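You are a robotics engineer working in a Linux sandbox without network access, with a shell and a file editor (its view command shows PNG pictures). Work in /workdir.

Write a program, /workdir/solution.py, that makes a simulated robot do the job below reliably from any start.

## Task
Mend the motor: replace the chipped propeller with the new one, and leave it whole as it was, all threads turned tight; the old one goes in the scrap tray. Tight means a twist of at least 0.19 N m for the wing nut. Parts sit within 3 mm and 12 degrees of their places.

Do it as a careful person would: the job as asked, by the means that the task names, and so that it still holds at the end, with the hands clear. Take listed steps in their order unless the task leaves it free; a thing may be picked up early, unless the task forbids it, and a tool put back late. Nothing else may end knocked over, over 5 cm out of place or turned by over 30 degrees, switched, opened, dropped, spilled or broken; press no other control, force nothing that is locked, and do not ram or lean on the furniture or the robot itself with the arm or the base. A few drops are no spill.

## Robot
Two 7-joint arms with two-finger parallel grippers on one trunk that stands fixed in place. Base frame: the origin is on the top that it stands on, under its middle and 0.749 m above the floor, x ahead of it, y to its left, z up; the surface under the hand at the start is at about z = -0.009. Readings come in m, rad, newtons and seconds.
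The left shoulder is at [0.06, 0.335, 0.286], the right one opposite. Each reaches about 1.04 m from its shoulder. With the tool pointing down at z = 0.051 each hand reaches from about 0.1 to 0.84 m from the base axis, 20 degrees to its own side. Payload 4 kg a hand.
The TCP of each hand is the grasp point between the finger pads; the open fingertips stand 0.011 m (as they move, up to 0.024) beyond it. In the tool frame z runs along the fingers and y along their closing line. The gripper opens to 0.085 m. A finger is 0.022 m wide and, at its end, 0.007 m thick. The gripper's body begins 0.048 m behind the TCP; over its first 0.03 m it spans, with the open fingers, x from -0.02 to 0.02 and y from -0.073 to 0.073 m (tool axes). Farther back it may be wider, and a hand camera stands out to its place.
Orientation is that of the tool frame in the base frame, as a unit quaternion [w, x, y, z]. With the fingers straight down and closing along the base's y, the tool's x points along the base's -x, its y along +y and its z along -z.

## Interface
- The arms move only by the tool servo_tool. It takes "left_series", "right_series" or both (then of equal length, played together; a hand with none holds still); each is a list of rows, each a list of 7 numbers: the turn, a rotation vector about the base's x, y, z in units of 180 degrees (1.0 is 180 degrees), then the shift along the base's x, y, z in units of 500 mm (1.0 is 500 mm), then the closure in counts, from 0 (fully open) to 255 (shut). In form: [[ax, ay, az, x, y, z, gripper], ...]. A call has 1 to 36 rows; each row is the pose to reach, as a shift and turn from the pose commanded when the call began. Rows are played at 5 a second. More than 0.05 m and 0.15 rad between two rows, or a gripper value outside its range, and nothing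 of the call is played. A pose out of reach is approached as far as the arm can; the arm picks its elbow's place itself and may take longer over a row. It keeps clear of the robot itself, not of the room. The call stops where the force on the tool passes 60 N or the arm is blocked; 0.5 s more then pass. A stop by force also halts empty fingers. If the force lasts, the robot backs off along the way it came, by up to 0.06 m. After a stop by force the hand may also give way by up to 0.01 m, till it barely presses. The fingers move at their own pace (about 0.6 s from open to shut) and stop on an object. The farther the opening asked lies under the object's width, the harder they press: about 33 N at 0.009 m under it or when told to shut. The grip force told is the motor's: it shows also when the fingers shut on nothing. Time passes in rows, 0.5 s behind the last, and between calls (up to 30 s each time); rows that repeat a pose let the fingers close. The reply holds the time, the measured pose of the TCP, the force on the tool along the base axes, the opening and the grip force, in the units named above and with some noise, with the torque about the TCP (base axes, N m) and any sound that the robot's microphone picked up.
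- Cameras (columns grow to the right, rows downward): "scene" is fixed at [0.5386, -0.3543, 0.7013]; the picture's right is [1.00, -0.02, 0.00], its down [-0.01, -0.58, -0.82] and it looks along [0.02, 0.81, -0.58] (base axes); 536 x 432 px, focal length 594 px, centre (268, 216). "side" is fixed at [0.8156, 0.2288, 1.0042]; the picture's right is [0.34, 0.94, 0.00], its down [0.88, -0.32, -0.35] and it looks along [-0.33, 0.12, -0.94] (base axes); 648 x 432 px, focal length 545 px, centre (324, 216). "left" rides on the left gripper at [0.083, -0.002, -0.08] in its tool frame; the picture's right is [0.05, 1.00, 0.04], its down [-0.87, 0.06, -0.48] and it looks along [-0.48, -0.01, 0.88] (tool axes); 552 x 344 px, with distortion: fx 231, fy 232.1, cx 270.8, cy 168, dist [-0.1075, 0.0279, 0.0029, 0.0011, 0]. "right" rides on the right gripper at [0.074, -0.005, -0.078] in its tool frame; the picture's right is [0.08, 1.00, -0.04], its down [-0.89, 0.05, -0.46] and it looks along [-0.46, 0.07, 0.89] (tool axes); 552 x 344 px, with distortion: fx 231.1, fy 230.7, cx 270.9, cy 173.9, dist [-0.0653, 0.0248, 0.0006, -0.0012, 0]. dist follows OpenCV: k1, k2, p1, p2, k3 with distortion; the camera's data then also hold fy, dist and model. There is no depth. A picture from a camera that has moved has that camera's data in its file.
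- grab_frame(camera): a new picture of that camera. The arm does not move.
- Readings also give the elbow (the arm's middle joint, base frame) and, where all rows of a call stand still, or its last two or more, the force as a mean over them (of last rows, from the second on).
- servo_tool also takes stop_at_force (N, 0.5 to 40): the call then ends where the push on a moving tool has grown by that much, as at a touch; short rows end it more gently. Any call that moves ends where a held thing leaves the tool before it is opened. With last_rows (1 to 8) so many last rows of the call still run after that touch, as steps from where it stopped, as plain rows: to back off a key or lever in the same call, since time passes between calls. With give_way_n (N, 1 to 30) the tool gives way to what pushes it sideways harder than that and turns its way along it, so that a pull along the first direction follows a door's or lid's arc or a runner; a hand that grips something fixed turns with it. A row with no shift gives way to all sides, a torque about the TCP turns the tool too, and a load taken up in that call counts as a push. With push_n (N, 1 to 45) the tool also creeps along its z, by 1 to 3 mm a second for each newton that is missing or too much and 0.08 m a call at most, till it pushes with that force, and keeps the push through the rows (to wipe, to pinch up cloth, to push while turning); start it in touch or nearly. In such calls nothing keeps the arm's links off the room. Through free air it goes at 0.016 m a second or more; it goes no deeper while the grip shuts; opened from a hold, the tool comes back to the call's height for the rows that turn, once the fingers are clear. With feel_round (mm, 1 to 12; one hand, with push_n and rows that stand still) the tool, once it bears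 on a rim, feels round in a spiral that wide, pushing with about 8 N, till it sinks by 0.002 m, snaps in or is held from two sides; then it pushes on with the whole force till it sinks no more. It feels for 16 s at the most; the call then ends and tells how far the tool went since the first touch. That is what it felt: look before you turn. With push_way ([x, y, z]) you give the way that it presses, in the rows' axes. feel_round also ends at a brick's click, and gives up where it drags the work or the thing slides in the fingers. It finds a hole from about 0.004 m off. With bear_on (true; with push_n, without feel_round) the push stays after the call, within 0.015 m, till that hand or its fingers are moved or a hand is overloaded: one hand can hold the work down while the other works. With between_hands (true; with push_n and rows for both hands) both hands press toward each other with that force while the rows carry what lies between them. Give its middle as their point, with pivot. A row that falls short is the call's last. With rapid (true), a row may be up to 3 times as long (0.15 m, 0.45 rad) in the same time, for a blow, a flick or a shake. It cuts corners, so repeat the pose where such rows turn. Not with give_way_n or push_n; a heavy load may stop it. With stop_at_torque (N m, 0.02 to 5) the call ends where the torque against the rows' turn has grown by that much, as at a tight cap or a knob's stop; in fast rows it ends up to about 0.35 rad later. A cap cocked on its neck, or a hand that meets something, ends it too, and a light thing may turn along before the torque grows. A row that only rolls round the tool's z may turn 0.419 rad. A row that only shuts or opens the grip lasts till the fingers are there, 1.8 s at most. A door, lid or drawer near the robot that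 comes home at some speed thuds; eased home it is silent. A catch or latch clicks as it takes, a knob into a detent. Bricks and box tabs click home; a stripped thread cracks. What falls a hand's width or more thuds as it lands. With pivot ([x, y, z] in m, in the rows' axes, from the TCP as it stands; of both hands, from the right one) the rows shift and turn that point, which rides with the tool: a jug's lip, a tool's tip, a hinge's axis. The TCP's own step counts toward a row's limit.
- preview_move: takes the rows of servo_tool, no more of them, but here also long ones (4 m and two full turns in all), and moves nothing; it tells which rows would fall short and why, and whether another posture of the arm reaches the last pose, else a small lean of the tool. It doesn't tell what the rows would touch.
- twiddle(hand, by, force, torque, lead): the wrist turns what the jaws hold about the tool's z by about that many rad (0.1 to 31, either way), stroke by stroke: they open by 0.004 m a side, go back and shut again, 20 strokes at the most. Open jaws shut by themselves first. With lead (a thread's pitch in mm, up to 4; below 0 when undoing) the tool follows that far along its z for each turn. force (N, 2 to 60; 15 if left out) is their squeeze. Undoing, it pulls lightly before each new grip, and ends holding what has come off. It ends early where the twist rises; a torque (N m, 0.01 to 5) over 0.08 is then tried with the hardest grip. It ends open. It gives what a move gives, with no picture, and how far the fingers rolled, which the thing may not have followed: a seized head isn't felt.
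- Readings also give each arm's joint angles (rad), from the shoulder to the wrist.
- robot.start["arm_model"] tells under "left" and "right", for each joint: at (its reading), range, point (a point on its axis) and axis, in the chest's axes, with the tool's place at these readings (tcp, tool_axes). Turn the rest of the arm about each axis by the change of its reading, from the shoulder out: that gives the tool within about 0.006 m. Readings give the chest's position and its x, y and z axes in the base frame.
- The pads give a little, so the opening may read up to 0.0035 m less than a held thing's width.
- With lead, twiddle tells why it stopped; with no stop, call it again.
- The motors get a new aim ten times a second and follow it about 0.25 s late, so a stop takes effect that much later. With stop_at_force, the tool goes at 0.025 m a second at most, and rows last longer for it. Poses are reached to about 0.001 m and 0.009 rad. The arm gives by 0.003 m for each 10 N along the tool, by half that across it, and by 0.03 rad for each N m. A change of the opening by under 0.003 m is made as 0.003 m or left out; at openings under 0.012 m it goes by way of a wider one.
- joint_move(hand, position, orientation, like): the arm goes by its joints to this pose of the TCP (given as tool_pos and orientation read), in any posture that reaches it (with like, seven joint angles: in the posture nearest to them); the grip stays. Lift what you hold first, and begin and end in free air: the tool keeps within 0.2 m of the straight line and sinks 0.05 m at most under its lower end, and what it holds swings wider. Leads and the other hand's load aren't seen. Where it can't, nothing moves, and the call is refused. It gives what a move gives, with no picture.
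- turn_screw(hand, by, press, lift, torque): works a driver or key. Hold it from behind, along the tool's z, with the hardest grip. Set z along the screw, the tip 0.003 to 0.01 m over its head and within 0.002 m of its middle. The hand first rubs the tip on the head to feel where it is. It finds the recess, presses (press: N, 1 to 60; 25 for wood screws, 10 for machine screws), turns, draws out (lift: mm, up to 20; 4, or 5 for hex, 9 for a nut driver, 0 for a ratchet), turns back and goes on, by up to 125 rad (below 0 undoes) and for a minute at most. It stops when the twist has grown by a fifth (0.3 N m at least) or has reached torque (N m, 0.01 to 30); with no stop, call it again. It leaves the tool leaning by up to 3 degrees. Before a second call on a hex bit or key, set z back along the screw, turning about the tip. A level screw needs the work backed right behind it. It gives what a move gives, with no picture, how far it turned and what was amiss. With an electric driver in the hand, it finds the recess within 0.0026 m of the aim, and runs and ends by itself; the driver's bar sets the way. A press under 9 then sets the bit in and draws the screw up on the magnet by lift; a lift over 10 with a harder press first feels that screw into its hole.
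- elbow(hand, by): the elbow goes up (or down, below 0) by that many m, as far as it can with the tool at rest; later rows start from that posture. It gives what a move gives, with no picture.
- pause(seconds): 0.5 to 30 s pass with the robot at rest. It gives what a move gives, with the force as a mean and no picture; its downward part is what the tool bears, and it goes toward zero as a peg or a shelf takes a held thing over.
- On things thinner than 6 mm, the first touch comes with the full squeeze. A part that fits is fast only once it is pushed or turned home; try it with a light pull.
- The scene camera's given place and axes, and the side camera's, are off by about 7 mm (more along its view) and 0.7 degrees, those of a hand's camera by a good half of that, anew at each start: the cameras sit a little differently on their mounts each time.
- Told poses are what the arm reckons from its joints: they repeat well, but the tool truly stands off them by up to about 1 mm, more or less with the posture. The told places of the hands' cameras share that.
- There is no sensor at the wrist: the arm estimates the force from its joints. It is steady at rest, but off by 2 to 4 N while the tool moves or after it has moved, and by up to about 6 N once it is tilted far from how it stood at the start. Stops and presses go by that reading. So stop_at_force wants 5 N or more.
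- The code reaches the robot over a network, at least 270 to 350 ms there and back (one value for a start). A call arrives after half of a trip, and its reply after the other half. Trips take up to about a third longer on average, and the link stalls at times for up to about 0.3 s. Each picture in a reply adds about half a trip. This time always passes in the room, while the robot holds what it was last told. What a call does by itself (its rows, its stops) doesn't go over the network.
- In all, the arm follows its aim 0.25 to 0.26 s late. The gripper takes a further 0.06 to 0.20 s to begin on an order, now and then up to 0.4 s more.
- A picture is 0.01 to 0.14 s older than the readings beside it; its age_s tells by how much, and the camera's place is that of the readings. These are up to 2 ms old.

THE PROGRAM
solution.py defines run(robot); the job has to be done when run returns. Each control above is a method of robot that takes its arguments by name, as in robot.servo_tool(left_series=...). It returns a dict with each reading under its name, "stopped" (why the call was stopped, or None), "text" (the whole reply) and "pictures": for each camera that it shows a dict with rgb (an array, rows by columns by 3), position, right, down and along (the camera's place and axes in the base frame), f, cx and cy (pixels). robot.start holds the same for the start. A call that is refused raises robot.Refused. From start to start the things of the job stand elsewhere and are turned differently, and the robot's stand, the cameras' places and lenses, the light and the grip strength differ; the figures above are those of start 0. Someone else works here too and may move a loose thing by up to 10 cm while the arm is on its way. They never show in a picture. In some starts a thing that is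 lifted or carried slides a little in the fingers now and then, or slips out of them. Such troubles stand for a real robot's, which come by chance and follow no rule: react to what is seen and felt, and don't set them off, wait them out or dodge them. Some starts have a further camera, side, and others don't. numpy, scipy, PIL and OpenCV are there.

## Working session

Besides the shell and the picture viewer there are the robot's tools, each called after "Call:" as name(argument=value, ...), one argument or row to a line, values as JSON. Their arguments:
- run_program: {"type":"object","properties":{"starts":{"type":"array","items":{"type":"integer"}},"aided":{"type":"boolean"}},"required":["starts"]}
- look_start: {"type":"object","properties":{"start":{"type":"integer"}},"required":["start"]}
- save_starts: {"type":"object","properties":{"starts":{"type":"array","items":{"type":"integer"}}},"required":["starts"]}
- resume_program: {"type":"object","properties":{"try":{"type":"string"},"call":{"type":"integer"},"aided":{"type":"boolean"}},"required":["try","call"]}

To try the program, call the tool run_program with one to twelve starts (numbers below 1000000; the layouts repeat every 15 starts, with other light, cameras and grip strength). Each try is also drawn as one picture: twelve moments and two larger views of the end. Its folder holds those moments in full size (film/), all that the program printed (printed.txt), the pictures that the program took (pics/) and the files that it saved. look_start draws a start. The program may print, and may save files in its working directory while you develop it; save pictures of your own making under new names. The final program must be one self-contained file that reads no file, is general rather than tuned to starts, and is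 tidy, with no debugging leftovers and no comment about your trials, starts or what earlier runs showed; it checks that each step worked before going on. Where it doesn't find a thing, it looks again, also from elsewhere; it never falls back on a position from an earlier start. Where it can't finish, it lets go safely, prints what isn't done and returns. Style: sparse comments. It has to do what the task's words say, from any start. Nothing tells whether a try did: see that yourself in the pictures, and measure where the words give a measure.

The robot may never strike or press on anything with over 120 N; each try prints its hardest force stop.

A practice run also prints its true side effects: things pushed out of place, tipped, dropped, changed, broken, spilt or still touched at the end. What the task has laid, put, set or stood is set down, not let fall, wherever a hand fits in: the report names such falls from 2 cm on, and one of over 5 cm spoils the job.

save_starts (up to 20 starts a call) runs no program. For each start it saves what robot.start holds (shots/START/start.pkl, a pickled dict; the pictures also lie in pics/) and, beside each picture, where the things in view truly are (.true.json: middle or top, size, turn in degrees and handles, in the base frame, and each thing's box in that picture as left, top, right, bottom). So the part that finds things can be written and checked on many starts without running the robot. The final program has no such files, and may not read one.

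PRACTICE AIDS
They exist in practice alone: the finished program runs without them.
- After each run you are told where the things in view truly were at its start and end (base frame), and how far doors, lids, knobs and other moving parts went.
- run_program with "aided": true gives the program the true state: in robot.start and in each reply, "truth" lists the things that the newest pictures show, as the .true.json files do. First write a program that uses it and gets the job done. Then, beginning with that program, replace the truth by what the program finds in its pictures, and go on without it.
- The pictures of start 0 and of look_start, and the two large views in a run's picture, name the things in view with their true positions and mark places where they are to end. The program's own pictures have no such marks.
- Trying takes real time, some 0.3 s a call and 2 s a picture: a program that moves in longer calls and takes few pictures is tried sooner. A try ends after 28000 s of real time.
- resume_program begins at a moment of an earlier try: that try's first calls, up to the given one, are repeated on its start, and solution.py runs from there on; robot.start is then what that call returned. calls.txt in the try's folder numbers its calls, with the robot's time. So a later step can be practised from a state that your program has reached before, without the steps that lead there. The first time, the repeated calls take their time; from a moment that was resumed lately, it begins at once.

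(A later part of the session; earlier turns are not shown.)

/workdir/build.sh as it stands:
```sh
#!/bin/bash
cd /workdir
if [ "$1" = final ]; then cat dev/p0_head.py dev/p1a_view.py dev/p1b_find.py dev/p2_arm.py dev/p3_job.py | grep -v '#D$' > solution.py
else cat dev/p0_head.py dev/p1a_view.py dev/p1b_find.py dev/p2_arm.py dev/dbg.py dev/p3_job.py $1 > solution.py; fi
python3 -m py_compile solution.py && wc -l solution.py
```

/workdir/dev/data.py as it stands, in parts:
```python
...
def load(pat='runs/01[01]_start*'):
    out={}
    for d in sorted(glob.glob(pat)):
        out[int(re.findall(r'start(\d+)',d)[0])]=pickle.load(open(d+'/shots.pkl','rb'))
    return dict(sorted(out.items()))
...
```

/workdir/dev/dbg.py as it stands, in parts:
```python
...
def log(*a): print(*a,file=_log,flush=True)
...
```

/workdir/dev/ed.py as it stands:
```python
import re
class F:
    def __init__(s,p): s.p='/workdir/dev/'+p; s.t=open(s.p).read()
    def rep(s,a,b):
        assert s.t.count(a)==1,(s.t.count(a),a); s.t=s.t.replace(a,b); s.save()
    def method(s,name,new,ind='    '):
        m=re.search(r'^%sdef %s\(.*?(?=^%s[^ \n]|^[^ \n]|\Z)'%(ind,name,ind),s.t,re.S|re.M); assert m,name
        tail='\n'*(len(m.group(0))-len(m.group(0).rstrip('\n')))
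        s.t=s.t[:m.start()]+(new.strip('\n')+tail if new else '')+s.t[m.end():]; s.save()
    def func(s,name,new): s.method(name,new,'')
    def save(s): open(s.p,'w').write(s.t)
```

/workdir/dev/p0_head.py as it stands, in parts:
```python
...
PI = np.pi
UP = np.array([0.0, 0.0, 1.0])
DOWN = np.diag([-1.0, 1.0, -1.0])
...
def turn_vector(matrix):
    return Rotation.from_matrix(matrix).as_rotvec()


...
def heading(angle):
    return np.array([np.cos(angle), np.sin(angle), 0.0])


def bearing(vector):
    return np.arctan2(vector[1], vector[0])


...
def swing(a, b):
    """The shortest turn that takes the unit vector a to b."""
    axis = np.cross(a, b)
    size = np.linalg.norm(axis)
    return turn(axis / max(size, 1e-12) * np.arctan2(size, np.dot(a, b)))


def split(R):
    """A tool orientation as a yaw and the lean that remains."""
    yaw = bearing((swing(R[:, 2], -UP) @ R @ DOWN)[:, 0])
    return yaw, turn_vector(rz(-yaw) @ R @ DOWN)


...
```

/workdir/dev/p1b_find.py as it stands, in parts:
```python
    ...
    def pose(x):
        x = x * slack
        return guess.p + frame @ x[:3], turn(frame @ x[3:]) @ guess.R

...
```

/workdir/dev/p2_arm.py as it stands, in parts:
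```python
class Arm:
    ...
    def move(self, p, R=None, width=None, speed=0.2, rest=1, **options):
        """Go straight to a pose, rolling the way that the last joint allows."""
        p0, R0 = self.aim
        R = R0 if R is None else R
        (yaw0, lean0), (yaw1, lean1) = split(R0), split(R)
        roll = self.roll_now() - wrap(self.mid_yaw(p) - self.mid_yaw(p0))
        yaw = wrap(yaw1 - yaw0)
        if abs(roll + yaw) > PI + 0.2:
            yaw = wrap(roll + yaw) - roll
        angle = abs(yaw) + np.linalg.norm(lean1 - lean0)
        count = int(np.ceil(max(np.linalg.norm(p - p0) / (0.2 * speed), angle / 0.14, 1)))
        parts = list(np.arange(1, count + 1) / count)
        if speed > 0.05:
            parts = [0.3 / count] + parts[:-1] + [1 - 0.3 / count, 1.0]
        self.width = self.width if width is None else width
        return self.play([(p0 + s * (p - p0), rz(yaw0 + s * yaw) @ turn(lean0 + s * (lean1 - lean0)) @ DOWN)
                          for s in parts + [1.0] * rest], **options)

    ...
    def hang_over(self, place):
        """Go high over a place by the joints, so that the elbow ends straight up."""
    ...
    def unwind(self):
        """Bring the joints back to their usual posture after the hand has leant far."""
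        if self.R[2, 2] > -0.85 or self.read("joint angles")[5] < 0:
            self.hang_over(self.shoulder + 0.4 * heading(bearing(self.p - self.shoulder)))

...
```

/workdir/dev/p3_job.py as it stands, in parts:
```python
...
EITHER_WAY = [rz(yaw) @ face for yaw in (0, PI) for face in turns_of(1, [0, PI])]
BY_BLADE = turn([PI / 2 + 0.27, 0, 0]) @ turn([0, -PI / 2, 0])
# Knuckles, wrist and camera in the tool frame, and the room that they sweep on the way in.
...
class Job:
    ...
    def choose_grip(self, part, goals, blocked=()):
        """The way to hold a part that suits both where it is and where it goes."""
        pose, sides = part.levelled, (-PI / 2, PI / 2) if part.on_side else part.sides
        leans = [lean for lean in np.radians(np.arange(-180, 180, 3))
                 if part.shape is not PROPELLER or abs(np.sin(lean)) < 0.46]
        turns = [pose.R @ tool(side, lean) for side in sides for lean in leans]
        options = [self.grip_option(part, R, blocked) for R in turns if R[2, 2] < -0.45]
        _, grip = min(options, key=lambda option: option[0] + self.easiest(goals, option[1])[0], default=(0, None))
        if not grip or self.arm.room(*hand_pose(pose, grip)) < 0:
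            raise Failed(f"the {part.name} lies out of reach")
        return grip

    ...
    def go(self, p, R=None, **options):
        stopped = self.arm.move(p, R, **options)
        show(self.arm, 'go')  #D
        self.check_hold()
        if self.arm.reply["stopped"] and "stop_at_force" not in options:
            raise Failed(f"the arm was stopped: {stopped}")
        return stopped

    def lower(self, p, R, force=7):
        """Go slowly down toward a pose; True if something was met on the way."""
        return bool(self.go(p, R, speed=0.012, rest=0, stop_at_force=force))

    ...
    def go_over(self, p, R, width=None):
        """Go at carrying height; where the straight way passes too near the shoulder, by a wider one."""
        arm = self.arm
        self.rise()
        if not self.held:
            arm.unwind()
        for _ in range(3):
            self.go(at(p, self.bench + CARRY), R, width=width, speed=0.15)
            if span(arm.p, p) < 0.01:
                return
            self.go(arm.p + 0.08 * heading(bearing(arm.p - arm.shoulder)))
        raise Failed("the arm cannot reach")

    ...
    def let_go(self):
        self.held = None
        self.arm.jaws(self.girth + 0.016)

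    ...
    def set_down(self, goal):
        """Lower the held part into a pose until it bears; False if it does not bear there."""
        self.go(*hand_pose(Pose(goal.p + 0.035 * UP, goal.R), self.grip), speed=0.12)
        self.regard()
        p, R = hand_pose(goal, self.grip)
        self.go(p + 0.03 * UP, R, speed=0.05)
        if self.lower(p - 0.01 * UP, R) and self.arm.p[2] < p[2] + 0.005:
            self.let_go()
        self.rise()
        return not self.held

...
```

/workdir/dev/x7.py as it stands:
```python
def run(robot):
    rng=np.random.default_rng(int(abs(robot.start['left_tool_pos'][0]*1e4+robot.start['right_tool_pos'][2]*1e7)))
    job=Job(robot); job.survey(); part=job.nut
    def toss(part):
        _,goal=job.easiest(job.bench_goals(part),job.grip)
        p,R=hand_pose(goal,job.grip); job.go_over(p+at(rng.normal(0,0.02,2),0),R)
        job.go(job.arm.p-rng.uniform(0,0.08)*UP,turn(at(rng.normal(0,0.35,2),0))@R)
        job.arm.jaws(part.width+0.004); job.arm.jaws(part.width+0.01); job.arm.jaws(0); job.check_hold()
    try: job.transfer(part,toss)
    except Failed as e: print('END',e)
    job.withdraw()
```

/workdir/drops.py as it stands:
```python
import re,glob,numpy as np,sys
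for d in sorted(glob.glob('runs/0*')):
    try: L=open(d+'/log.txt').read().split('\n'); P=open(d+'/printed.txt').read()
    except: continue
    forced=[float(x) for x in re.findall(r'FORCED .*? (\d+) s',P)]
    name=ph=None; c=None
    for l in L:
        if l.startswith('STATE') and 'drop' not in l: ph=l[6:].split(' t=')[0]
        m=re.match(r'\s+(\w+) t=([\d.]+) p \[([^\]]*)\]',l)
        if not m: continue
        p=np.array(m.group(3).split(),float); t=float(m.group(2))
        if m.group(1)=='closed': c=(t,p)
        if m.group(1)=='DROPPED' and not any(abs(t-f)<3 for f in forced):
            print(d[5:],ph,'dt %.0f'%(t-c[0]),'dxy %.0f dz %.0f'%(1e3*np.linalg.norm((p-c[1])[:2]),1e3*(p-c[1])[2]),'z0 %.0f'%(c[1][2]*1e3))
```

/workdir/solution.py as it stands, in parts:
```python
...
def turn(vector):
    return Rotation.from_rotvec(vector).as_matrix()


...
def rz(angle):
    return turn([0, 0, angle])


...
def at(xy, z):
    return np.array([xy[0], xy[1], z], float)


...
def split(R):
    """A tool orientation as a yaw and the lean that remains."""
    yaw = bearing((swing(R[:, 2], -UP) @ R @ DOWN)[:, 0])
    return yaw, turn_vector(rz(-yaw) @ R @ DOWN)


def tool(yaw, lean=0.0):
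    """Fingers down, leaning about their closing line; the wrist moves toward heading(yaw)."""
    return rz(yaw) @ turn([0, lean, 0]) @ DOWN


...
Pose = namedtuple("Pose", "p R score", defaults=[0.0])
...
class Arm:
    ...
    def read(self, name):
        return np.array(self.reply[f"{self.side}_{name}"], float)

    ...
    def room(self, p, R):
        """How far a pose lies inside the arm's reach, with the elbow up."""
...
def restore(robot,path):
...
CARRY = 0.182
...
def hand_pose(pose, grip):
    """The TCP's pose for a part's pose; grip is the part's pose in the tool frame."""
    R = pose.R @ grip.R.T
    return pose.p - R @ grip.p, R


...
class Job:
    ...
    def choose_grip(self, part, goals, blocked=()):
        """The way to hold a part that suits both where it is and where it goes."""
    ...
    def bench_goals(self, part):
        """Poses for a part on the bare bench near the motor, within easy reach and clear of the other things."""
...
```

```bash
cd /workdir && python3 drops.py 2>&1 | tail -40
```

```text
046_start330 toss_wing nut dt 12 dxy 65 dz 155 z0 18
046_start331 toss_wing nut dt 16 dxy 156 dz 33 z0 141
046_start332 toss_wing nut dt 16 dxy 168 dz 32 z0 141
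046_start333 toss_wing nut dt 16 dxy 179 dz 31 z0 145
046_start336 toss_wing nut dt 17 dxy 191 dz 32 z0 148
046_start336 toss_wing nut dt 11 dxy 18 dz 154 z0 27
046_start336 toss_wing nut dt 12 dxy 66 dz 154 z0 27
046_start336 toss_wing nut dt 60 dxy 305 dz 147 z0 24
046_start341 toss_wing nut dt 15 dxy 180 dz 32 z0 148
047_start345 toss_wing nut dt 18 dxy 163 dz -13 z0 140
047_start345 toss_wing nut dt 13 dxy 38 dz 136 z0 19
047_start345 toss_wing nut dt 13 dxy 72 dz 82 z0 19
047_start345 toss_wing nut dt 14 dxy 16 dz 154 z0 18
047_start346 toss_wing nut dt 18 dxy 144 dz -35 z0 142
047_start346 toss_wing nut dt 14 dxy 47 dz 139 z0 20
047_start346 toss_wing nut dt 14 dxy 177 dz 141 z0 20
047_start346 toss_wing nut dt 4 dxy 25 dz 125 z0 17
047_start346 toss_wing nut dt 12 dxy 23 dz 34 z0 17
047_start347 toss_wing nut dt 11 dxy 150 dz 32 z0 141
047_start347 toss_wing nut dt 14 dxy 25 dz 141 z0 20
047_start347 toss_wing nut dt 6 dxy 60 dz 154 z0 20
047_start347 toss_wing nut dt 15 dxy 29 dz 123 z0 20
047_start348 toss_wing nut dt 17 dxy 145 dz 1 z0 146
047_start348 toss_wing nut dt 7 dxy 41 dz 154 z0 23
047_start348 toss_wing nut dt 12 dxy 8 dz 76 z0 22
047_start348 toss_wing nut dt 12 dxy 45 dz 89 z0 22
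047_start351 toss_wing nut dt 18 dxy 176 dz 26 z0 149
047_start351 toss_wing nut dt 6 dxy 29 dz 157 z0 24
047_start356 toss_wing nut dt 17 dxy 180 dz -21 z0 148
048_start347 toss_wing nut dt 18 dxy 186 dz -35 z0 141
048_start347 toss_wing nut dt 14 dxy 58 dz 78 z0 19
048_start347 toss_wing nut dt 29 dxy 89 dz -3 z0 18
048_start347 toss_wing nut dt 14 dxy 18 dz 134 z0 20
048_start347 toss_wing nut dt 11 dxy 10 dz 153 z0 15
048_start362 toss_wing nut dt 18 dxy 165 dz -41 z0 141
048_start362 toss_wing nut dt 14 dxy 63 dz 150 z0 20
048_start362 toss_wing nut dt 13 dxy 32 dz 129 z0 20
048_start363 toss_wing nut dt 17 dxy 158 dz 19 z0 144
048_start363 toss_wing nut dt 14 dxy 18 dz 98 z0 22
048_start364 toss_wing nut dt 16 dxy 173 dz -40 z0 142
```

```bash
cd /workdir && cat dev/dbg.py | head -60; cat dev/x6.py; ls runs/048_start364
```

```text
import pickle
np.set_printoptions(suppress=True,linewidth=250)
_log=open('log.txt','w'); _shots=[]; _truth={}
def log(*a): print(*a,file=_log,flush=True)
def show(a,tag):
    y,l=split(a.R)
    log('  ',tag,'t=%.1f'%a.reply['time'],'p',a.p,'err',((a.p-a.aim[0])*1000).round(1),'yaw %.1f roll %.2f'%(np.degrees(y),a.roll_now()),'lean',np.degrees(l[:2]).round(1),'F',a.read('force'),'Mz',a.read('moment')[2],'open',a.opening,str(a.reply['stopped'] or '')[:130],
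      [l[:200] for l in a.reply['text'].split('\n') if not l.startswith(('left_','right_','chest','time','left joints','right joints','stopped'))] or '')
def shot(job,g):
    a=job.arm
    _truth.clear(); _truth.update({t['name']:t for t in g.get('truth') or []})
    _shots.append(dict(side=a.side,p=a.p,R=a.R,opening=a.opening,fix=job.fix,truth=g.get('truth'),bench=getattr(job,'bench',None),shaft=getattr(job,'shaft',None),time=a.reply['time']))
    pickle.dump(_shots,open('meta.pkl','wb'))
def saw(tag,name,f):
    if f is None: return log(tag,name,'#%d'%(len(_shots)-1),'None')
    t=_truth.get({'washer':'zinc anode washer'}.get(name,name))
    e='' if not t else 'ERR %s yaw %.1f tilt %s'%(((f.p-(t.get('centre') or t['top']))*1e3).round(1),np.degrees(wrap(yaw_of(f)-np.radians(t['yaw'] or 0),PI)),t.get('tilt'))
    log(tag,name,'#%d'%(len(_shots)-1),f.p.round(4),'yaw %.1f tilt %.1f score %.2f'%(np.degrees(yaw_of(f)),np.degrees(np.arccos(np.clip(f.R[2,2],-1,1))),f.score),e)


def keep(job,tag):
    def plain(v):
        if isinstance(v,Pose): return ('Pose',tuple(v))
        if isinstance(v,(Part,Arm)): return ('ref',getattr(v,'name',None) or v.side)
        return v
    d=dict(job={k:plain(v) for k,v in job.__dict__.items() if k not in('robot','arms','nut','washer','old','new','parts')},
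           parts={k:plain(getattr(job,k).pose) for k in('nut','washer','old','new')},arms=[(a.aim,a.width) for a in job.arms],model=job.robot.start['arm_model'],time=job.arm.reply['time'])
    pickle.dump(d,open('state_%s.pkl'%tag.replace(' ','_'),'wb')); log('STATE',tag,'t=%.1f'%job.arm.reply['time'],job.arm.read('joint angles'))
def restore(robot,path):
    d=pickle.load(open(path,'rb')); robot.start['arm_model']=d['model']; job=Job(robot)
    refs={getattr(v,'name',None) or v.side:v for v in [job.nut,job.washer,job.old,job.new,*job.arms]}
    def back(v):
        if isinstance(v,tuple) and isinstance(v[0],str): return Pose(*v[1]) if v[0]=='Pose' else refs[v[1]]
        return v
    for k,v in d['job'].items(): setattr(job,k,back(v))
    for k,v in d['parts'].items(): getattr(job,k).pose=back(v)
    if hasattr(job,'inside'):
        job.free=job.inside; g=job.grid
        job.clutter=depth_in(~((job.inside>0)|(np.linalg.norm(g-job.shaft,axis=2)<0.15)|footprint(g,job.tray,0.1,0.16)|footprint(g,job.new.pose,0.13,0.06)))
    if hasattr(job,'pin'):
        job.motor=Pose(job.shaft,min((rz(job.pin),rz(job.pin+PI)),key=lambda R:job.free[job.cells(job.shaft+box((-0.04,0.04),(0.1,0.12),(0,))@R.T)].sum()))
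        job.obstacles=job.shaft+MOTOR@job.motor.R.T; log('motor yaw',np.degrees(yaw_of(job.motor)))
    job.helper=[a for a in job.arms if a is not job.arm][0]
    for a,(aim,w) in zip(job.arms,d['arms']): a.aim,a.width=aim,w
    return job


def run(robot):
    import glob,re
    t=robot.start['time']; best=None
    for f in glob.glob('/workdir/runs/*/state_drop*.pkl'):
        d=pickle.load(open(f,'rb'))
        if abs(d['time']-t)<0.05: best=f
    job=restore(robot,best)
    name=re.findall(r'== take (.*)',open(best.split('state_')[0]+'log.txt').read().split('STATE '+best.split('state_')[1][:-4])[0])[-1]
    part={p.name:p for p in(job.nut,job.washer,job.old,job.new)}[name]
    job.girth=part.width; job.let_go()
    try:
        job.find(part)
        if part is job.old: job.transfer(part,job.scrap,job.tray_goals())
        elif part is job.new: job.transfer(part,job.mount,job.shaft_goals(part))
        else: job.transfer(part,job.park)
        print('OK',name)
    except (Failed,robot.Refused) as e: print('FAILED',e)
    job.withdraw()
calls.txt
film
film.png
log.txt
meta.pkl
pics
printed.txt
solution.py
state_drop209.pkl
state_toss_wing_nut.pkl
```

```bash
cd /workdir && mkdir -p /tmp/w && cd /tmp/w && cat > t.py <<'EOF'
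import sys,pickle,glob
src=open('/workdir/solution.py').read()
exec(src)
st=pickle.load(open(sorted(glob.glob('/workdir/shots/*/start.pkl'))[0],'rb'))
class Rb: start=st
job=restore(Rb,'/workdir/runs/048_start364/state_drop209.pkl')
a=job.arm
print(a.links,a.hand,a.most_bend,a.nearest,a.shoulder, st['arm_model']['left']['range'])
print('room at stop',a.room(np.array([0.6452,0.1632,0.1915]),tool(np.radians(152.3),np.radians(-18.3))))
print('room at stop',a.room(np.array([0.6492,0.4226,0.1901]),tool(np.radians(172.5),np.radians(-21.1))))
nut=job.nut
for spin in (1,-1):
  nut.pose=Pose(np.array([0.6278,0.1293,0.004]),rz(np.radians(149.8))@turn([spin*np.radians(91.8),0,0]))
  g=job.choose_grip(nut,job.bench_goals(nut))
  p,R=hand_pose(nut.levelled,g)
  y,l=split(R); print(p,np.degrees(y),np.degrees(l),a.room(p,R),a.room(at(p-0.11*R[:,2],job.bench+CARRY),R))
EOF
python3 t.py
```

```text
[0.42081486 0.31447319] 0.3095000646203487 2.04204 0.24325539023978623 [0.06   0.3301 0.2858] [[-3.05433, 3.05433], [-2.19911, 2.19911], [-3.05433, 3.05433], [0.03491, 2.53073], [-3.05433, 3.05433], [-2.04204, 2.04204], [-3.05433, 3.05433]]
room at stop -0.00639611063186496
room at stop -0.004696555739193364
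[0.63274151 0.13779036 0.01813443] -120.2 [  0.  -34.8   0. ] 0.06237036454868239 0.01727683680946268
[0.62285849 0.12080964 0.01813443] 59.80000000000001 [  0.  -34.8   0. ] 0.10113992487055004 0.06925079515257558
```

```bash
cd /workdir/dev && cat > _e.py <<'EOF'
from ed import F
F('p0_head.py').rep('''    """A tool orientation as a yaw and the lean that remains."""
    yaw = bearing((swing(R[:, 2], -UP) @ R @ DOWN)[:, 0])
    return yaw, turn_vector(rz(-yaw) @ R @ DOWN)''', '''    """A tool orientation as a yaw and the lean that follows it."""
    lean = swing(-UP, R[:, 2])
    return bearing((lean.T @ R @ DOWN)[:, 0]), turn_vector(lean)''')
F('p2_arm.py').rep("rz(yaw0 + s * yaw) @ turn(lean0 + s * (lean1 - lean0)) @ DOWN", "turn(lean0 + s * (lean1 - lean0)) @ tool(yaw0 + s * yaw)")
EOF
python3 _e.py; cd ..; ./build.sh dev/x7.py; grep -n "split(" dev/p*.py
```

```text
1494 solution.py
dev/p0_head.py:66:def split(R):
dev/p1a_view.py:91:        groups = np.split(np.arange(len(self.points)),
dev/p2_arm.py:62:        return last_joint + wrap(self.roll(self.aim[0], split(self.aim[1])[0]) - last_joint)
dev/p2_arm.py:89:        (yaw0, lean0), (yaw1, lean1) = split(R0), split(R)
dev/p2_arm.py:106:        angle = self.roll(p, split(R)[0]) - roll
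```

Call:
run_program(
  starts=[362,364,365,366,367,368],
  aided=true,
)

```text
start 362: the program ran to its end; ended at 892 s after 396 calls; force stops 0; side effects: none; picture: runs/049_start362/film.png
truly, at the start (base frame, m): new propeller middle [0.257, 0.358, 0.008], turned 137.0 degrees; zinc anode washer middle [0.467, 0.462, 0.1], turned 50.0 degrees; wing nut middle [0.467, 0.462, 0.118], turned -19.0 degrees; chipped propeller middle [0.467, 0.462, 0.078], turned 50.0 degrees; scrap tray top [0.575, 0.6, -0.005], turned 31.0 degrees; scrap tray middle [0.575, 0.6, 0.002], turned 31.0 degrees; leaflet middle [0.225, 0.701, 0.124], turned 56.0 degrees
truly, at the end (base frame, m): new propeller middle [0.257, 0.358, 0.008], turned 137.0 degrees; zinc anode washer middle [0.467, 0.461, 0.1], turned 51.0 degrees; wing nut middle [0.277, 0.5, 0.002], turned -151.0 degrees; chipped propeller middle [0.467, 0.461, 0.078], turned 51.0 degrees; scrap tray top [0.575, 0.6, -0.005], turned 31.0 degrees; leaflet middle [0.225, 0.701, 0.124], turned 56.0 degrees; scrap tray middle [0.575, 0.6, 0.002], turned 31.0 degrees
The wing nut is not where it should be; looking for it.
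The wing nut is not where it should be; looking for it.
The wing nut is not where it should be; looking for it.
The wing nut is not where it should be; looking for it.
END the wing nut could not be set down

start 364: the program ran to its end; ended at 291 s after 134 calls; force stops 0; side effects: tp nut on the floor; picture: runs/049_start364/film.png
truly, at the start (base frame, m): new propeller middle [0.478, 0.155, 0.01], turned -42.0 degrees; zinc anode washer middle [0.531, 0.378, 0.101], turned 43.0 degrees; wing nut middle [0.531, 0.378, 0.117], turned -139.0 degrees; chipped propeller middle [0.531, 0.378, 0.08], turned 43.0 degrees; scrap tray top [0.667, 0.496, -0.004], turned 50.0 degrees; leaflet middle [0.368, 0.677, 0.126], turned 45.0 degrees; scrap tray middle [0.667, 0.496, 0.004], turned 50.0 degrees
truly, at the end (base frame, m): new propeller middle [0.478, 0.155, 0.01], turned -42.0 degrees; zinc anode washer middle [0.531, 0.378, 0.101], turned 43.0 degrees; wing nut middle [0.908, -0.911, -0.737], turned -30.0 degrees; chipped propeller middle [0.531, 0.378, 0.08], turned 43.0 degrees; scrap tray top [0.667, 0.496, -0.004], turned 50.0 degrees
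The wing nut is not where it should be; looking for it.
END the wing nut is nowhere in sight

start 365: the program ran to its end; ended at 525 s after 230 calls; force stops 0; side effects: none; picture: runs/049_start365/film.png
truly, at the start (base frame, m): new propeller middle [0.423, 0.225, 0.012], turned -171.0 degrees; zinc anode washer middle [0.467, 0.446, 0.104], turned 52.0 degrees; wing nut middle [0.467, 0.446, 0.119], turned 52.0 degrees; chipped propeller middle [0.467, 0.446, 0.082], turned 52.0 degrees; scrap tray top [0.595, 0.593, -0.001], turned 60.0 degrees; leaflet middle [0.231, 0.627, 0.128], turned 38.0 degrees; scrap tray middle [0.595, 0.593, 0.006], turned 60.0 degrees
truly, at the end (base frame, m): new propeller middle [0.423, 0.225, 0.012], turned -171.0 degrees; zinc anode washer middle [0.467, 0.446, 0.104], turned 52.0 degrees; wing nut middle [0.555, 0.411, 0.006], turned 158.0 degrees; chipped propeller middle [0.467, 0.446, 0.082], turned 52.0 degrees; scrap tray top [0.595, 0.593, -0.001], turned 60.0 degrees; scrap tray middle [0.595, 0.593, 0.006], turned 60.0 degrees; leaflet middle [0.231, 0.627, 0.128], turned 38.0 degrees
The wing nut is not where it should be; looking for it.
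END the wing nut could not be picked up

start 366: the program ran to its end; ended at 390 s after 175 calls; force stops 0; side effects: none; picture: runs/049_start366/film.png
truly, at the start (base frame, m): new propeller middle [0.244, -0.323, 0.016], turned 113.0 degrees; zinc anode washer middle [0.209, -0.601, 0.108], turned -88.0 degrees; wing nut middle [0.209, -0.601, 0.126], turned -119.0 degrees; chipped propeller middle [0.209, -0.601, 0.086], turned -88.0 degrees; scrap tray top [0.214, -0.81, 0.002], turned -96.0 degrees; yellow plug middle [0.396, -0.124, 0.007], turned -134.0 degrees; scrap tray middle [0.214, -0.81, 0.01], turned -96.0 degrees
truly, at the end (base frame, m): new propeller middle [0.243, -0.317, 0.016], turned 118.0 degrees; zinc anode washer middle [0.209, -0.601, 0.108], turned -88.0 degrees; wing nut middle [0.375, -0.743, 0.009], turned -27.0 degrees; chipped propeller middle [0.209, -0.601, 0.086], turned -88.0 degrees; scrap tray top [0.214, -0.81, 0.002], turned -96.0 degrees; leaflet middle [0.495, -0.514, 0.132], turned -94.0 degrees; scrap tray middle [0.214, -0.81, 0.01], turned -96.0 degrees
The wing nut is not where it should be; looking for it.
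The wing nut is not where it should be; looking for it.
END the arm cannot reach

start 367: the program ran to its end; ended at 691 s after 297 calls; force stops 0; side effects: none; picture: runs/049_start367/film.png
truly, at the start (base frame, m): new propeller middle [0.492, 0.188, 0.012], turned -152.0 degrees; zinc anode washer middle [0.468, 0.384, 0.104], turned 47.0 degrees; wing nut middle [0.468, 0.384, 0.119], turned 47.0 degrees; chipped propeller middle [0.468, 0.384, 0.082], turned 47.0 degrees; scrap tray top [0.585, 0.554, -0.001], turned 60.0 degrees; leaflet middle [0.315, 0.633, 0.128], turned 57.0 degrees; yellow plug middle [0.071, 0.143, 0.003], turned 106.0 degrees; scrap tray middle [0.585, 0.554, 0.006], turned 60.0 degrees
truly, at the end (base frame, m): new propeller middle [0.489, 0.184, 0.012], turned -149.0 degrees; zinc anode washer middle [0.468, 0.384, 0.104], turned 47.0 degrees; wing nut middle [0.375, 0.394, 0.017], turned -105.0 degrees; chipped propeller middle [0.468, 0.384, 0.082], turned 47.0 degrees; scrap tray top [0.585, 0.554, -0.001], turned 60.0 degrees; leaflet middle [0.315, 0.633, 0.128], turned 57.0 degrees; scrap tray middle [0.585, 0.554, 0.006], turned 60.0 degrees
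The wing nut is not where it should be; looking for it.
The wing nut is not where it should be; looking for it.
The wing nut is not where it should be; looking for it.
END the wing nut could not be picked up

start 368: the program ran to its end; ended at 760 s after 374 calls; force stops 0; side effects: none; picture: runs/049_start368/film.png
truly, at the start (base frame, m): new propeller middle [0.339, 0.211, 0.009], turned 15.0 degrees; zinc anode washer middle [0.498, 0.416, 0.1], turned 48.0 degrees; wing nut middle [0.498, 0.416, 0.118], turned -72.0 degrees; chipped propeller middle [0.498, 0.416, 0.079], turned 48.0 degrees; scrap tray top [0.606, 0.558, -0.005], turned 53.0 degrees; leaflet middle [0.209, 0.585, 0.124], turned 54.0 degrees; scrap tray middle [0.606, 0.558, 0.003], turned 53.0 degrees; yellow plug middle [0.096, 0.184, -0.001], turned -5.0 degrees
truly, at the end (base frame, m): new propeller middle [0.339, 0.211, 0.009], turned 15.0 degrees; zinc anode washer middle [0.498, 0.416, 0.1], turned 48.0 degrees; wing nut middle [0.51, 0.255, 0.002], turned -80.0 degrees; chipped propeller middle [0.498, 0.416, 0.079], turned 48.0 degrees; scrap tray top [0.606, 0.558, -0.005], turned 53.0 degrees; scrap tray middle [0.606, 0.558, 0.003], turned 53.0 degrees
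The wing nut is not where it should be; looking for it.
The wing nut is not where it should be; looking for it.
The wing nut is not where it should be; looking for it.
The wing nut is not where it should be; looking for it.
The wing nut is not where it should be; looking for it.
The wing nut is not where it should be; looking for it.
END the wing nut keeps getting away
```

```bash
cd /workdir && cat > f5.sh <<'EOF'
#!/bin/bash
sed 's/err \[[^]]*\] //; s/Mz [^ ]* //; s/F \[[^]]*\] //; s/  */ /g; s/\(left\|right\) hand out of reach, approached as far as the arm can//; s/(1 is at the shoulder)//; s/stopped in row \([0-9]*\) ([a-z]* hand): the force.*/TOUCH \1/' | cut -c1-${1:-200}
EOF
chmod +x f5.sh; echo 362; tail -n 48 runs/049_start362/log.txt | ./f5.sh | head -30; echo 366; tail -n 14 runs/049_start366/log.txt | ./f5.sh
```

```text
362
spot [ 0.437 0.187 -0.008] clear 0.05944271909999166 valid 0.32231404958677684 0.0
 go t=782.1 p [0.434 0.1986 0.0418] yaw 99.9 roll -1.07 lean [-47.1 -8.2] open 0.0441 
regard wing nut #81 [0.4361 0.1851 0.0376] yaw 30.3 tilt 0.1 score 0.70 ERR [ 0.1 0.1 -0.4] yaw -0.7 tilt 7
 shift [ 0. -0.6 -0.3] turn [ 0.2 0. -0.2] 
 go t=784.2 p [0.4335 0.1982 0.036 ] yaw 99.9 roll -1.07 lean [-47.1 -8.2] open 0.0441 
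 go t=787.5 p [0.4331 0.1984 0.014 ] yaw 99.9 roll -1.07 lean [-47.1 -8.2] open 0.0441 TOUCH 12
 go t=790.1 p [0.4338 0.1986 0.1742] yaw 99.4 roll -1.07 lean [-47.2 -7.9] open 0.0441 
 go t=791.4 p [0.4328 0.1968 0.174 ] yaw 99.6 roll -1.06 lean [-47.2 -8. ] open 0.0441 
 go t=793.8 p [0.3335 0.1982 0.1739] yaw 99.4 roll -0.96 lean [-47.2 -7.9] open 0.0441 
spot [ 0.337 0.187 -0.008] clear 0.06013878188659974 valid 0.32231404958677684 0.0
 go t=797.1 p [0.3334 0.1983 0.0417] yaw 99.6 roll -0.96 lean [-47.2 -8. ] open 0.0441 
regard wing nut #83 [0.3351 0.1849 0.0398] yaw 30.0 tilt 0.0 score 0.73 ERR [0.1 0.9 1.8] yaw -1.0 tilt 7
 shift [ 1.6 0.3 -1.7] turn [ 0. 0. -0.] 
 go t=799.1 p [0.3334 0.198 0.034 ] yaw 99.5 roll -0.96 lean [-47.3 -8. ] open 0.0441 
 go t=802.2 p [0.3339 0.1982 0.0144] yaw 99.6 roll -0.96 lean [-47.2 -8. ] open 0.0441 TOUCH 11
 go t=804.9 p [0.3344 0.1981 0.1739] yaw 99.4 roll -0.96 lean [-47.2 -7.9] open 0.0435 
 go t=811.6 p [0.6799 0.4312 0.1736] yaw -140.4 roll 0.53 lean [ 30.7 -37.1] open 0.0432 
spot [ 0.692 0.442 -0.008] clear 0.057008771254956896 valid 0.2231404958677686 0.0
 go t=814.8 p [0.6793 0.4313 0.0387] yaw -140.5 roll 0.53 lean [ 30.6 -37. ] open 0.0432 
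regard wing nut #85 [0.6903 0.4403 0.038 ] yaw 152.3 tilt 0.1 score 0.69 ERR [-0.7 0.3 2. ] yaw -0.7 tilt 6
 shift [ 1.3 -0.5 -0.3] turn [ 1.7 -0. -1.6] 
 go t=816.9 p [0.6791 0.4314 0.0328] yaw -142.4 roll 0.49 lean [ 29.3 -38.2] open 0.0432 
 go t=820.1 p [0.6794 0.4314 0.0147] yaw -142.7 roll 0.49 lean [ 29.3 -38.5] open 0.0432 TOUCH 12
 go t=822.7 p [0.6789 0.4311 0.1736] yaw -142.7 roll 0.49 lean [ 28.7 -38.3] open 0.0432 
 go t=827.9 p [0.3712 0.1079 0.1735] yaw -172.6 roll 0.74 lean [ 6. -47.4] open 0.0432 
spot [ 0.387 0.112 -0.008] clear 0.06013878188659974 valid 0.24793388429752067 0.0
 go t=835.7 p [0.3716 0.1083 0.0377] yaw -173.0 roll 0.74 lean [ 6. -47.8] open 0.0432 
regard wing nut #87 [0.386 0.1099 0.0355] yaw 120.1 tilt 0.2 score 0.67 ERR [ 0. -0.1 0.5] yaw -0.9 tilt 6
 shift [-0.9 0.1 1.2] turn [ 0.2 -0. -0.2] 
 go t=837.8 p [0.3716 0.108 0.0339] yaw -173.0 roll 0.73 lean [ 6. -47.8] open 0.0432 
366
 go t=351.4 p [ 0.3235 -0.461 0.182 ] yaw 101.8 roll -0.90 lean [-52.5 -10.5] open 0.0433 
 go t=352.8 p [ 0.3145 -0.4652 0.1814] yaw 102.9 roll -0.86 lean [-52.1 -11.2] open 0.0433 [': row 2 (row 2: joint 4 at its end ; short by 0.02 m and 0.035 rad)']
 go t=354.8 p [ 0.3859 -0.5028 0.1819] yaw 103.0 roll -0.86 lean [-51.9 -11.2] open 0.0433 
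 go t=356.4 p [ 0.3483 -0.5133 0.1814] yaw 107.1 roll -0.71 lean [-50. -14.4] open 0.0433 [': row 3 (row 3: joint 4 at its end ; short by 0.018 m and 0.035 rad)']
 go t=358.3 p [ 0.4161 -0.5561 0.1814] yaw 107.1 roll -0.71 lean [-50. -14.4] open 0.0433 
 go t=360.4 p [ 0.3656 -0.5618 0.1822] yaw 111.1 roll -0.55 lean [-48.4 -17.5] open 0.0433 [': row 3 (row 3: joint 4 at its end ; short by 0.009 m and 0.017 rad)']
 go t=362.2 p [ 0.4297 -0.6109 0.1821] yaw 110.9 roll -0.55 lean [-48.3 -17.8] open 0.0433 
 go t=363.5 p [ 0.4293 -0.6108 0.1804] yaw 110.9 roll -0.55 lean [-48.3 -17.8] open 0.0433 
 go t=365.3 p [ 0.3717 -0.6099 0.1813] yaw 115.4 roll -0.39 lean [-46.3 -21.4] open 0.0433 [': row 4 (row 4: joint 4 at its end ; short by 0.027 m and 0.035 rad)']
 go t=367.3 p [ 0.4313 -0.6635 0.1818] yaw 115.4 roll -0.39 lean [-46.2 -21.4] open 0.0433 
 go t=369.5 p [ 0.3627 -0.6527 0.1815] yaw 119.7 roll -0.23 lean [-44. -24.8] open 0.0433 [': row 4 (row 4: joint 4 at its end ; short by 0.017 m and 0.017 rad)']
 go t=371.3 p [ 0.4173 -0.7113 0.1814] yaw 119.6 roll -0.23 lean [-44.1 -24.7] open 0.0433 
 go t=373.5 p [ 0.3395 -0.6888 0.182 ] yaw 123.5 roll -0.08 lean [-42.4 -28. ] open 0.0433 [': row 4 (row 4: joint 4 at its end ; short by 0.005 m and 0.0 rad)']
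 go t=375.3 p [ 0.3889 -0.7526 0.182 ] yaw 123.5 roll -0.08 lean [-42.4 -28. ] open 0.0433 
```

```bash
cd /workdir && echo 365; sed -n '/STATE drop/,$p' runs/049_start365/log.txt | grep -v "^   go" | ./f5.sh 160 | head -42; echo 367; tail -n 62 runs/049_start367/log.txt | grep -v "^   go"| ./f5.sh 160 | head -36
```

```text
365
STATE drop220 t=220.8 [ 0.497 0.773 0.791 1.351 -0.445 1.29 -0.229]
part_in wing nut #22 [0.5547 0.4125 0.0081] yaw -5.5 tilt 11.7 score 0.43 ERR [-0.3 1.5 2.1] yaw 16.5 tilt 90
part_in wing nut #22 [0.5548 0.4116 0.0067] yaw 158.2 tilt 89.1 score 0.81 ERR [-0.2 0.6 0.7] yaw 0.2 tilt 90
== take wing nut
again wing nut #23 [0.5551 0.4109 0.007 ] yaw 156.6 tilt 87.3 score 0.77 ERR [ 0.1 -0.1 1. ] yaw -1.4 tilt 90
 reach t=255.0 p [0.556 0.4134 0.0738] yaw -112.5 roll 1.01 lean [-1.8 1. ] open 0.056 
again wing nut #24 [0.5541 0.4088 0.0039] yaw 154.8 tilt 73.6 score 0.67 ERR [-0.9 -2.2 -2.1] yaw -3.2 tilt 90
 reach t=258.6 p [0.5559 0.4102 0.0298] yaw -110.6 roll 1.05 lean [-1.8 0.7] open 0.0557 TOUCH 12
 BLOCKED at 14.2
part_in wing nut #27 [0.5541 0.4106 0.0063] yaw 147.8 tilt 0.0 score 0.40 ERR [-0.9 -0.4 0.3] yaw -10.2 tilt 90
part_in wing nut #27 [0.5548 0.4111 0.0067] yaw 157.8 tilt 91.6 score 0.77 ERR [-0.2 0.1 0.7] yaw -0.2 tilt 90
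again wing nut #28 [0.5554 0.4109 0.007 ] yaw 157.3 tilt 87.7 score 0.76 ERR [ 0.4 -0.1 1. ] yaw -0.7 tilt 90
 reach t=294.0 p [0.5559 0.413 0.0741] yaw -112.2 roll 1.02 lean [-1.5 0.6] open 0.056 
again wing nut #29 [0.5548 0.4109 0.007 ] yaw 157.8 tilt 87.6 score 0.85 ERR [-0.2 -0.1 1. ] yaw -0.2 tilt 90
 reach t=297.6 p [0.556 0.4114 0.0298] yaw -111.7 roll 1.03 lean [-1.5 0.8] open 0.0557 TOUCH 12
 BLOCKED at 14.2
part_in wing nut #32 [0.5549 0.4104 0.0063] yaw 1.6 tilt 0.0 score 0.41 ERR [-0.1 -0.6 0.3] yaw 23.6 tilt 90
part_in wing nut #32 [0.5548 0.4111 0.0066] yaw 158.1 tilt 89.8 score 0.80 ERR [-0.2 0.1 0.6] yaw 0.1 tilt 90
again wing nut #33 [0.5552 0.4108 0.0072] yaw 157.0 tilt 86.1 score 0.80 ERR [ 0.2 -0.2 1.2] yaw -1.0 tilt 90
 reach t=333.8 p [0.556 0.4143 0.074 ] yaw -111.4 roll 1.02 lean [-2.6 0.7] open 0.056 
again wing nut #34 [0.5543 0.4089 0.0042] yaw 155.2 tilt 73.3 score 0.68 ERR [-0.7 -2.1 -1.8] yaw -2.8 tilt 90
 reach t=337.4 p [0.5557 0.4108 0.0306] yaw -110.0 roll 1.06 lean [-2.7 0.8] open 0.056 TOUCH 11
 BLOCKED at 14.8
part_in wing nut #37 [0.5547 0.4105 0.0063] yaw 0.3 tilt 0.0 score 0.38 ERR [-0.3 -0.5 0.3] yaw 22.3 tilt 90
part_in wing nut #37 [0.5547 0.4113 0.0066] yaw 158.0 tilt 90.5 score 0.82 ERR [-0.3 0.3 0.6] yaw -0.0 tilt 90
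again wing nut #38 [0.5552 0.4109 0.0072] yaw 156.9 tilt 86.4 score 0.77 ERR [ 0.2 -0.1 1.2] yaw -1.1 tilt 90
 reach t=373.1 p [0.5551 0.4118 0.0736] yaw -111.8 roll 1.02 lean [-0.6 0.1] open 0.056 
again wing nut #39 [0.5545 0.4087 0.0036] yaw 155.1 tilt 73.5 score 0.67 ERR [-0.5 -2.3 -2.4] yaw -2.9 tilt 90
 reach t=376.9 p [0.5567 0.4106 0.0281] yaw -110.4 roll 1.06 lean [-0.6 0.3] open 0.056 TOUCH 12
 BLOCKED at 12.8
part_in wing nut #42 [0.5548 0.4103 0.0063] yaw 1.8 tilt 0.0 score 0.41 ERR [-0.2 -0.7 0.3] yaw 23.8 tilt 90
part_in wing nut #42 [0.5549 0.4112 0.0067] yaw 157.9 tilt 89.2 score 0.81 ERR [-0.1 0.2 0.7] yaw -0.1 tilt 90
again wing nut #43 [0.5549 0.4108 0.0067] yaw 156.9 tilt 91.5 score 0.82 ERR [-0.1 -0.2 0.7] yaw -1.1 tilt 90
 reach t=412.7 p [0.5533 0.4067 0.0731] yaw -113.2 roll 1.00 lean [ 3.5 -1.7] open 0.056 
again wing nut #44 [0.5549 0.4103 0.0069] yaw 157.4 tilt 88.0 score 0.83 ERR [-0.1 -0.7 0.9] yaw -0.6 tilt 90
 reach t=416.0 p [0.5539 0.4091 0.0352] yaw -112.3 roll 1.02 lean [ 3.5 -1.5] open 0.0563 TOUCH 10
 BLOCKED at 19.4
part_in wing nut #47 [0.554 0.4107 0.0063] yaw 150.5 tilt 0.0 score 0.40 ERR [-1. -0.3 0.3] yaw -7.5 tilt 90
part_in wing nut #47 [0.555 0.4113 0.0066] yaw 158.1 tilt 89.7 score 0.83 ERR [-0. 0.3 0.6] yaw 0.1 tilt 90
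again wing nut #48 [0.5552 0.4109 0.0067] yaw 157.4 tilt 91.5 score 0.82 ERR [ 0.2 -0.1 0.7] yaw -0.6 tilt 90
 reach t=452.2 p [0.5539 0.4069 0.0736] yaw -112.7 roll 1.01 lean [ 3.3 -1.4] open 0.056 
again wing nut #49 [0.5547 0.4107 0.0069] yaw 157.6 tilt 88.1 score 0.84 ERR [-0.3 -0.3 0.9] yaw -0.4 tilt 90
367
part_in wing nut #46 [0.2165 0.6202 0.0084] yaw 14.7 tilt 15.0 score 0.45 ERR [-158.5 226.2 -8.6] yaw -60.3 tilt 90
part_in wing nut #46 [0.3756 0.3923 0.0206] yaw 76.8 tilt 87.6 score 0.60 ERR [ 0.6 -1.7 3.6] yaw 1.8 tilt 90
again wing nut #47 [0.3749 0.3932 0.016 ] yaw 77.2 tilt 90.9 score 0.67 ERR [-0.1 -0.8 -1. ] yaw 2.2 tilt 90
 reach t=448.5 p [0.3614 0.396 0.0829] yaw 167.2 roll -0.43 lean [ -2.9 -11.5] open 0.0562 
again wing nut #48 [0.3715 0.395 0.0058] yaw 76.2 tilt 82.0 score 0.65 ERR [ -3.5 1. -11.2] yaw 1.2 tilt 90
 reach t=450.5 p [0.3618 0.3964 0.0749] yaw 166.4 roll -0.45 lean [ -2.7 -11.2] open 0.0562 TOUCH 4
 BLOCKED at 58.2
part_in wing nut #51 [0.2151 0.6211 0.0083] yaw 16.2 tilt 14.2 score 0.45 ERR [-159.9 227.1 -8.7] yaw -58.8 tilt 90
part_in wing nut #51 [0.3759 0.3927 0.0204] yaw 76.1 tilt 86.9 score 0.59 ERR [ 0.9 -1.3 3.4] yaw 1.1 tilt 90
again wing nut #52 [0.3751 0.393 0.0158] yaw 78.3 tilt 89.6 score 0.64 ERR [ 0.1 -1. -1.2] yaw 3.3 tilt 90
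 reach t=489.9 p [0.3609 0.3966 0.0824] yaw 168.1 roll -0.42 lean [ -2.7 -11.6] open 0.0562 
again wing nut #53 [0.3716 0.3949 0.0063] yaw 76.3 tilt 83.2 score 0.61 ERR [ -3.4 0.9 -10.7] yaw 1.3 tilt 90
 reach t=491.9 p [0.3618 0.3963 0.0749] yaw 167.1 roll -0.44 lean [ -2.8 -11.6] open 0.0562 TOUCH 4
 BLOCKED at 58.0
part_in wing nut #56 [0.2167 0.6205 0.0084] yaw 15.5 tilt 15.4 score 0.45 ERR [-158.3 226.5 -8.6] yaw -59.5 tilt 90
part_in wing nut #56 [0.3759 0.3926 0.0205] yaw 76.5 tilt 88.0 score 0.59 ERR [ 0.9 -1.4 3.5] yaw 1.5 tilt 90
again wing nut #57 [0.3751 0.3932 0.0158] yaw 77.2 tilt 91.5 score 0.62 ERR [ 0.1 -0.8 -1.2] yaw 2.2 tilt 90
 reach t=531.2 p [0.3623 0.396 0.0825] yaw 167.8 roll -0.42 lean [ -2.1 -10.7] open 0.0562 
again wing nut #58 [0.3714 0.395 0.0072] yaw 76.4 tilt 83.1 score 0.66 ERR [-3.6 1. -9.8] yaw 1.4 tilt 90
 reach t=533.2 p [0.3641 0.3969 0.0749] yaw 167.2 roll -0.44 lean [ -2.6 -10.8] open 0.0562 TOUCH 4
 BLOCKED at 58.1
part_in wing nut #61 [0.2176 0.6184 0.0084] yaw 15.3 tilt 15.4 score 0.44 ERR [-157.4 224.4 -8.6] yaw -59.7 tilt 90
part_in wing nut #61 [0.3756 0.3923 0.0203] yaw 77.0 tilt 88.8 score 0.59 ERR [ 0.6 -1.7 3.3] yaw 2.0 tilt 90
again wing nut #62 [0.3754 0.3932 0.0154] yaw 78.6 tilt 90.0 score 0.70 ERR [ 0.4 -0.8 -1.6] yaw 3.6 tilt 90
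 reach t=572.1 p [0.3626 0.3956 0.0825] yaw 168.0 roll -0.41 lean [-2. -9.9] open 0.0562 
again wing nut #63 [0.3713 0.3946 0.0072] yaw 77.3 tilt 83.2 score 0.62 ERR [-3.7 0.6 -9.8] yaw 2.3 tilt 90
 reach t=574.2 p [0.3639 0.3965 0.0744] yaw 167.7 roll -0.43 lean [ -1.8 -10.1] open 0.0562 TOUCH 4
 BLOCKED at 57.6
part_in wing nut #66 [0.2198 0.6176 0.0084] yaw 14.6 tilt 15.2 score 0.44 ERR [-155.2 223.6 -8.6] yaw -60.4 tilt 90
part_in wing nut #66 [0.3758 0.3926 0.0206] yaw 77.9 tilt 87.2 score 0.60 ERR [ 0.8 -1.4 3.6] yaw 2.9 tilt 90
again wing nut #67 [0.3751 0.3932 0.0156] yaw 78.5 tilt 90.7 score 0.65 ERR [ 0.1 -0.8 -1.4] yaw 3.5 tilt 90
 reach t=613.3 p [0.3648 0.3948 0.0821] yaw 168.4 roll -0.40 lean [-2.1 -8.3] open 0.0562 
again wing nut #68 [0.3726 0.3941 0.0108] yaw 76.6 tilt 86.7 score 0.66 ERR [-2.4 0.1 -6.2] yaw 1.6 tilt 90
 reach t=615.3 p [0.3655 0.3963 0.0744] yaw 167.9 roll -0.42 lean [-2. -8.2] open 0.0562 TOUCH 4
 BLOCKED at 57.9
part_in wing nut #71 [0.2201 0.6173 0.0084] yaw 14.5 tilt 14.8 score 0.44 ERR [-154.9 223.3 -8.6] yaw -60.5 tilt 90
```

```bash
cd /workdir/dev && cat > _e.py <<'EOF'
from ed import F
f=F('p3_job.py')
f.rep('''        turns = [pose.R @ tool(side, lean) for side in sides for lean in leans]
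''','''        turns = [pose.R @ side @ tool(0, lean) for side in sides for lean in leans]
''')
f.rep('''        pose, sides = part.levelled, (-PI / 2, PI / 2) if part.on_side else part.sides
''','''        pose, sides = part.levelled, SIDES_ON_SIDE if part.on_side else map(rz, part.sides)
''')
f.rep('''BY_BLADE =''','''SIDES_ON_SIDE = [turn(way * PI / 2 * np.eye(3)[axis]) for way in (-1, 1) for axis in (0, 2)]
BY_BLADE =''')
f.rep('''        if self.lower(p - 0.01 * UP, R) and self.arm.p[2] < p[2] + 0.005:
            self.let_go()''','''        if self.lower(p - 0.01 * UP, R) and (self.arm.p[2] < p[2] + 0.005 or self.arm.tips < self.bench + 0.002):
            self.let_go()''')
f.rep('''            self.go(arm.p + 0.08 * heading(bearing(arm.p - arm.shoulder)))''','''            self.go(arm.p + 0.08 * heading(bearing(arm.p - arm.shoulder)), tool(split(arm.R)[0]))''')
EOF
python3 _e.py; cd ..; ./build.sh dev/x6.py; for s in 362 365 366 367; do echo $s; grep STATE runs/049_start$s/log.txt | tail -1; t=$(grep STATE runs/049_start$s/log.txt | tail -1 | sed 's/.*t=\([0-9.]*\).*/\1/'); grep " $t s" runs/049_start$s/calls.txt; done
```

```text
1502 solution.py
362
STATE drop650 t=650.7 [ 0.468  0.398  0.426  2.229  0.229 -0.056 -0.876]
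298 650.7 s servo_tool
365
STATE drop220 t=220.8 [ 0.497  0.773  0.791  1.351 -0.445  1.29  -0.229]
107 220.8 s servo_tool
366
STATE drop239 t=239.9 [-1.15   0.674 -0.344  1.909 -0.199  1.115 -0.614]
112 239.9 s servo_tool
367
STATE drop372 t=372.7 [ 2.313 -1.45   1.059  2.091  0.911  1.635  0.606]
175 372.7 s servo_tool
```

```bash
cd /workdir && cat > /tmp/w/e.py <<'EOF'
import glob,re,numpy as np
for pat in ('036','047','048','049'):
  for f in sorted(glob.glob(f'/workdir/runs/{pat}_*/log.txt')):
    out=[]
    for l in open(f):
        if l.startswith('STATE'):
            j=np.array(l.split('[')[1].split(']')[0].split(),float)
            # elbow offset from the vertical plane through shoulder and wrist
            def Rz(a): return np.array([[np.cos(a),-np.sin(a),0],[np.sin(a),np.cos(a),0],[0,0,1]])
            def Ry(a): return np.array([[np.cos(a),0,np.sin(a)],[0,1,0],[-np.sin(a),0,np.cos(a)]])
            best=None
            A=Rz(j[0])@Ry(j[1]); e=A[:,2]*0.42; w=e+(A@Rz(j[2])@Ry(j[3]))[:,2]*0.314
            h=w[:2]/np.linalg.norm(w[:2]); out.append(abs(h[0]*e[1]-h[1]*e[0]))
    print(f.split('/')[-2],np.round(out,2))
EOF
python3 /tmp/w/e.py
```

```text
036_start300 [0.08 0.09 0.15 0.03 0.09 0.09]
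036_start301 [0.02 0.02 0.12 0.03 0.06 0.03]
036_start302 [0.03 0.15 0.08 0.17 0.19 0.16]
036_start303 [0.08 0.06 0.12 0.12 0.07 0.06]
036_start304 [0.06 0.14 0.1  0.03 0.12 0.09]
036_start305 [0.07 0.07 0.07 0.07 0.05 0.04 0.08 0.07]
036_start306 [0.01 0.02 0.01 0.01 0.01 0.05 0.04]
036_start307 [0.06 0.05 0.01 0.03 0.05 0.05]
036_start308 [0.01 0.11 0.04 0.05 0.08 0.08 0.06 0.07 0.13 0.11]
036_start309 [0.   0.12 0.19 0.18 0.15 0.1 ]
036_start310 [0.07 0.07 0.14 0.03 0.09 0.07]
036_start311 [0.05 0.01 0.04 0.02 0.   0.01]
047_start345 [0.07 0.19 0.11 0.25 0.29 0.27]
047_start346 [0.02 0.   0.01 0.02 0.04 0.23 0.01]
047_start347 [0.03 0.18 0.15 0.21 0.23]
047_start348 [0.08 0.04 0.06 0.04 0.04 0.03 0.11]
047_start351 [0.01 0.   0.18 0.18 0.15]
047_start356 [0.04 0.01]
048_start347 [0.03 0.19 0.29 0.25 0.01 0.19]
048_start362 [0.03 0.14 0.02 0.01]
048_start363 [0.08 0.05 0.04]
048_start364 [0.08 0.09]
049_start362 [0.03 0.14 0.1  0.01 0.05]
049_start364 [0.08 0.06]
049_start365 [0.07 0.12]
049_start366 [0.01 0.03 0.06]
049_start367 [0.05 0.1  0.06 0.29]
049_start368 [0.   0.1  0.01 0.01 0.02 0.   0.04]
```

```bash
cd /workdir/dev && cat > _e.py <<'EOF'
from ed import F
F('p2_arm.py').method('unwind','''    def unwind(self):
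        """Bring the joints back to their usual posture if the hand leans far, or wrist or elbow have strayed."""
        outward = heading(bearing(self.p - self.shoulder))
        aside = np.cross(outward, self.read("elbow") - self.shoulder)[2]
        if self.R[2, 2] > -0.85 or self.read("joint angles")[5] < 0 or abs(aside) > 0.22:
            self.hang_over(self.shoulder + 0.4 * outward)
''')
EOF
python3 _e.py; sed -n 128,150p p2_arm.py; cd ..; ./build.sh dev/x6.py
```

```text
            show(self, 'JOINTS %s' % self.read('joint angles'))  #D
        self.move(p, R)

    def step_aside(self):
        self.hang_over(self.shoulder + [0.3, 0, 0])

    def unwind(self):
        """Bring the joints back to their usual posture if the hand leans far, or wrist or elbow have strayed."""
        outward = heading(bearing(self.p - self.shoulder))
        aside = np.cross(outward, self.read("elbow") - self.shoulder)[2]
        if self.R[2, 2] > -0.85 or self.read("joint angles")[5] < 0 or abs(aside) > 0.22:
            self.hang_over(self.shoulder + 0.4 * outward)

    def jaws(self, width):
        self.play([(*self.aim, width)])


1504 solution.py
```

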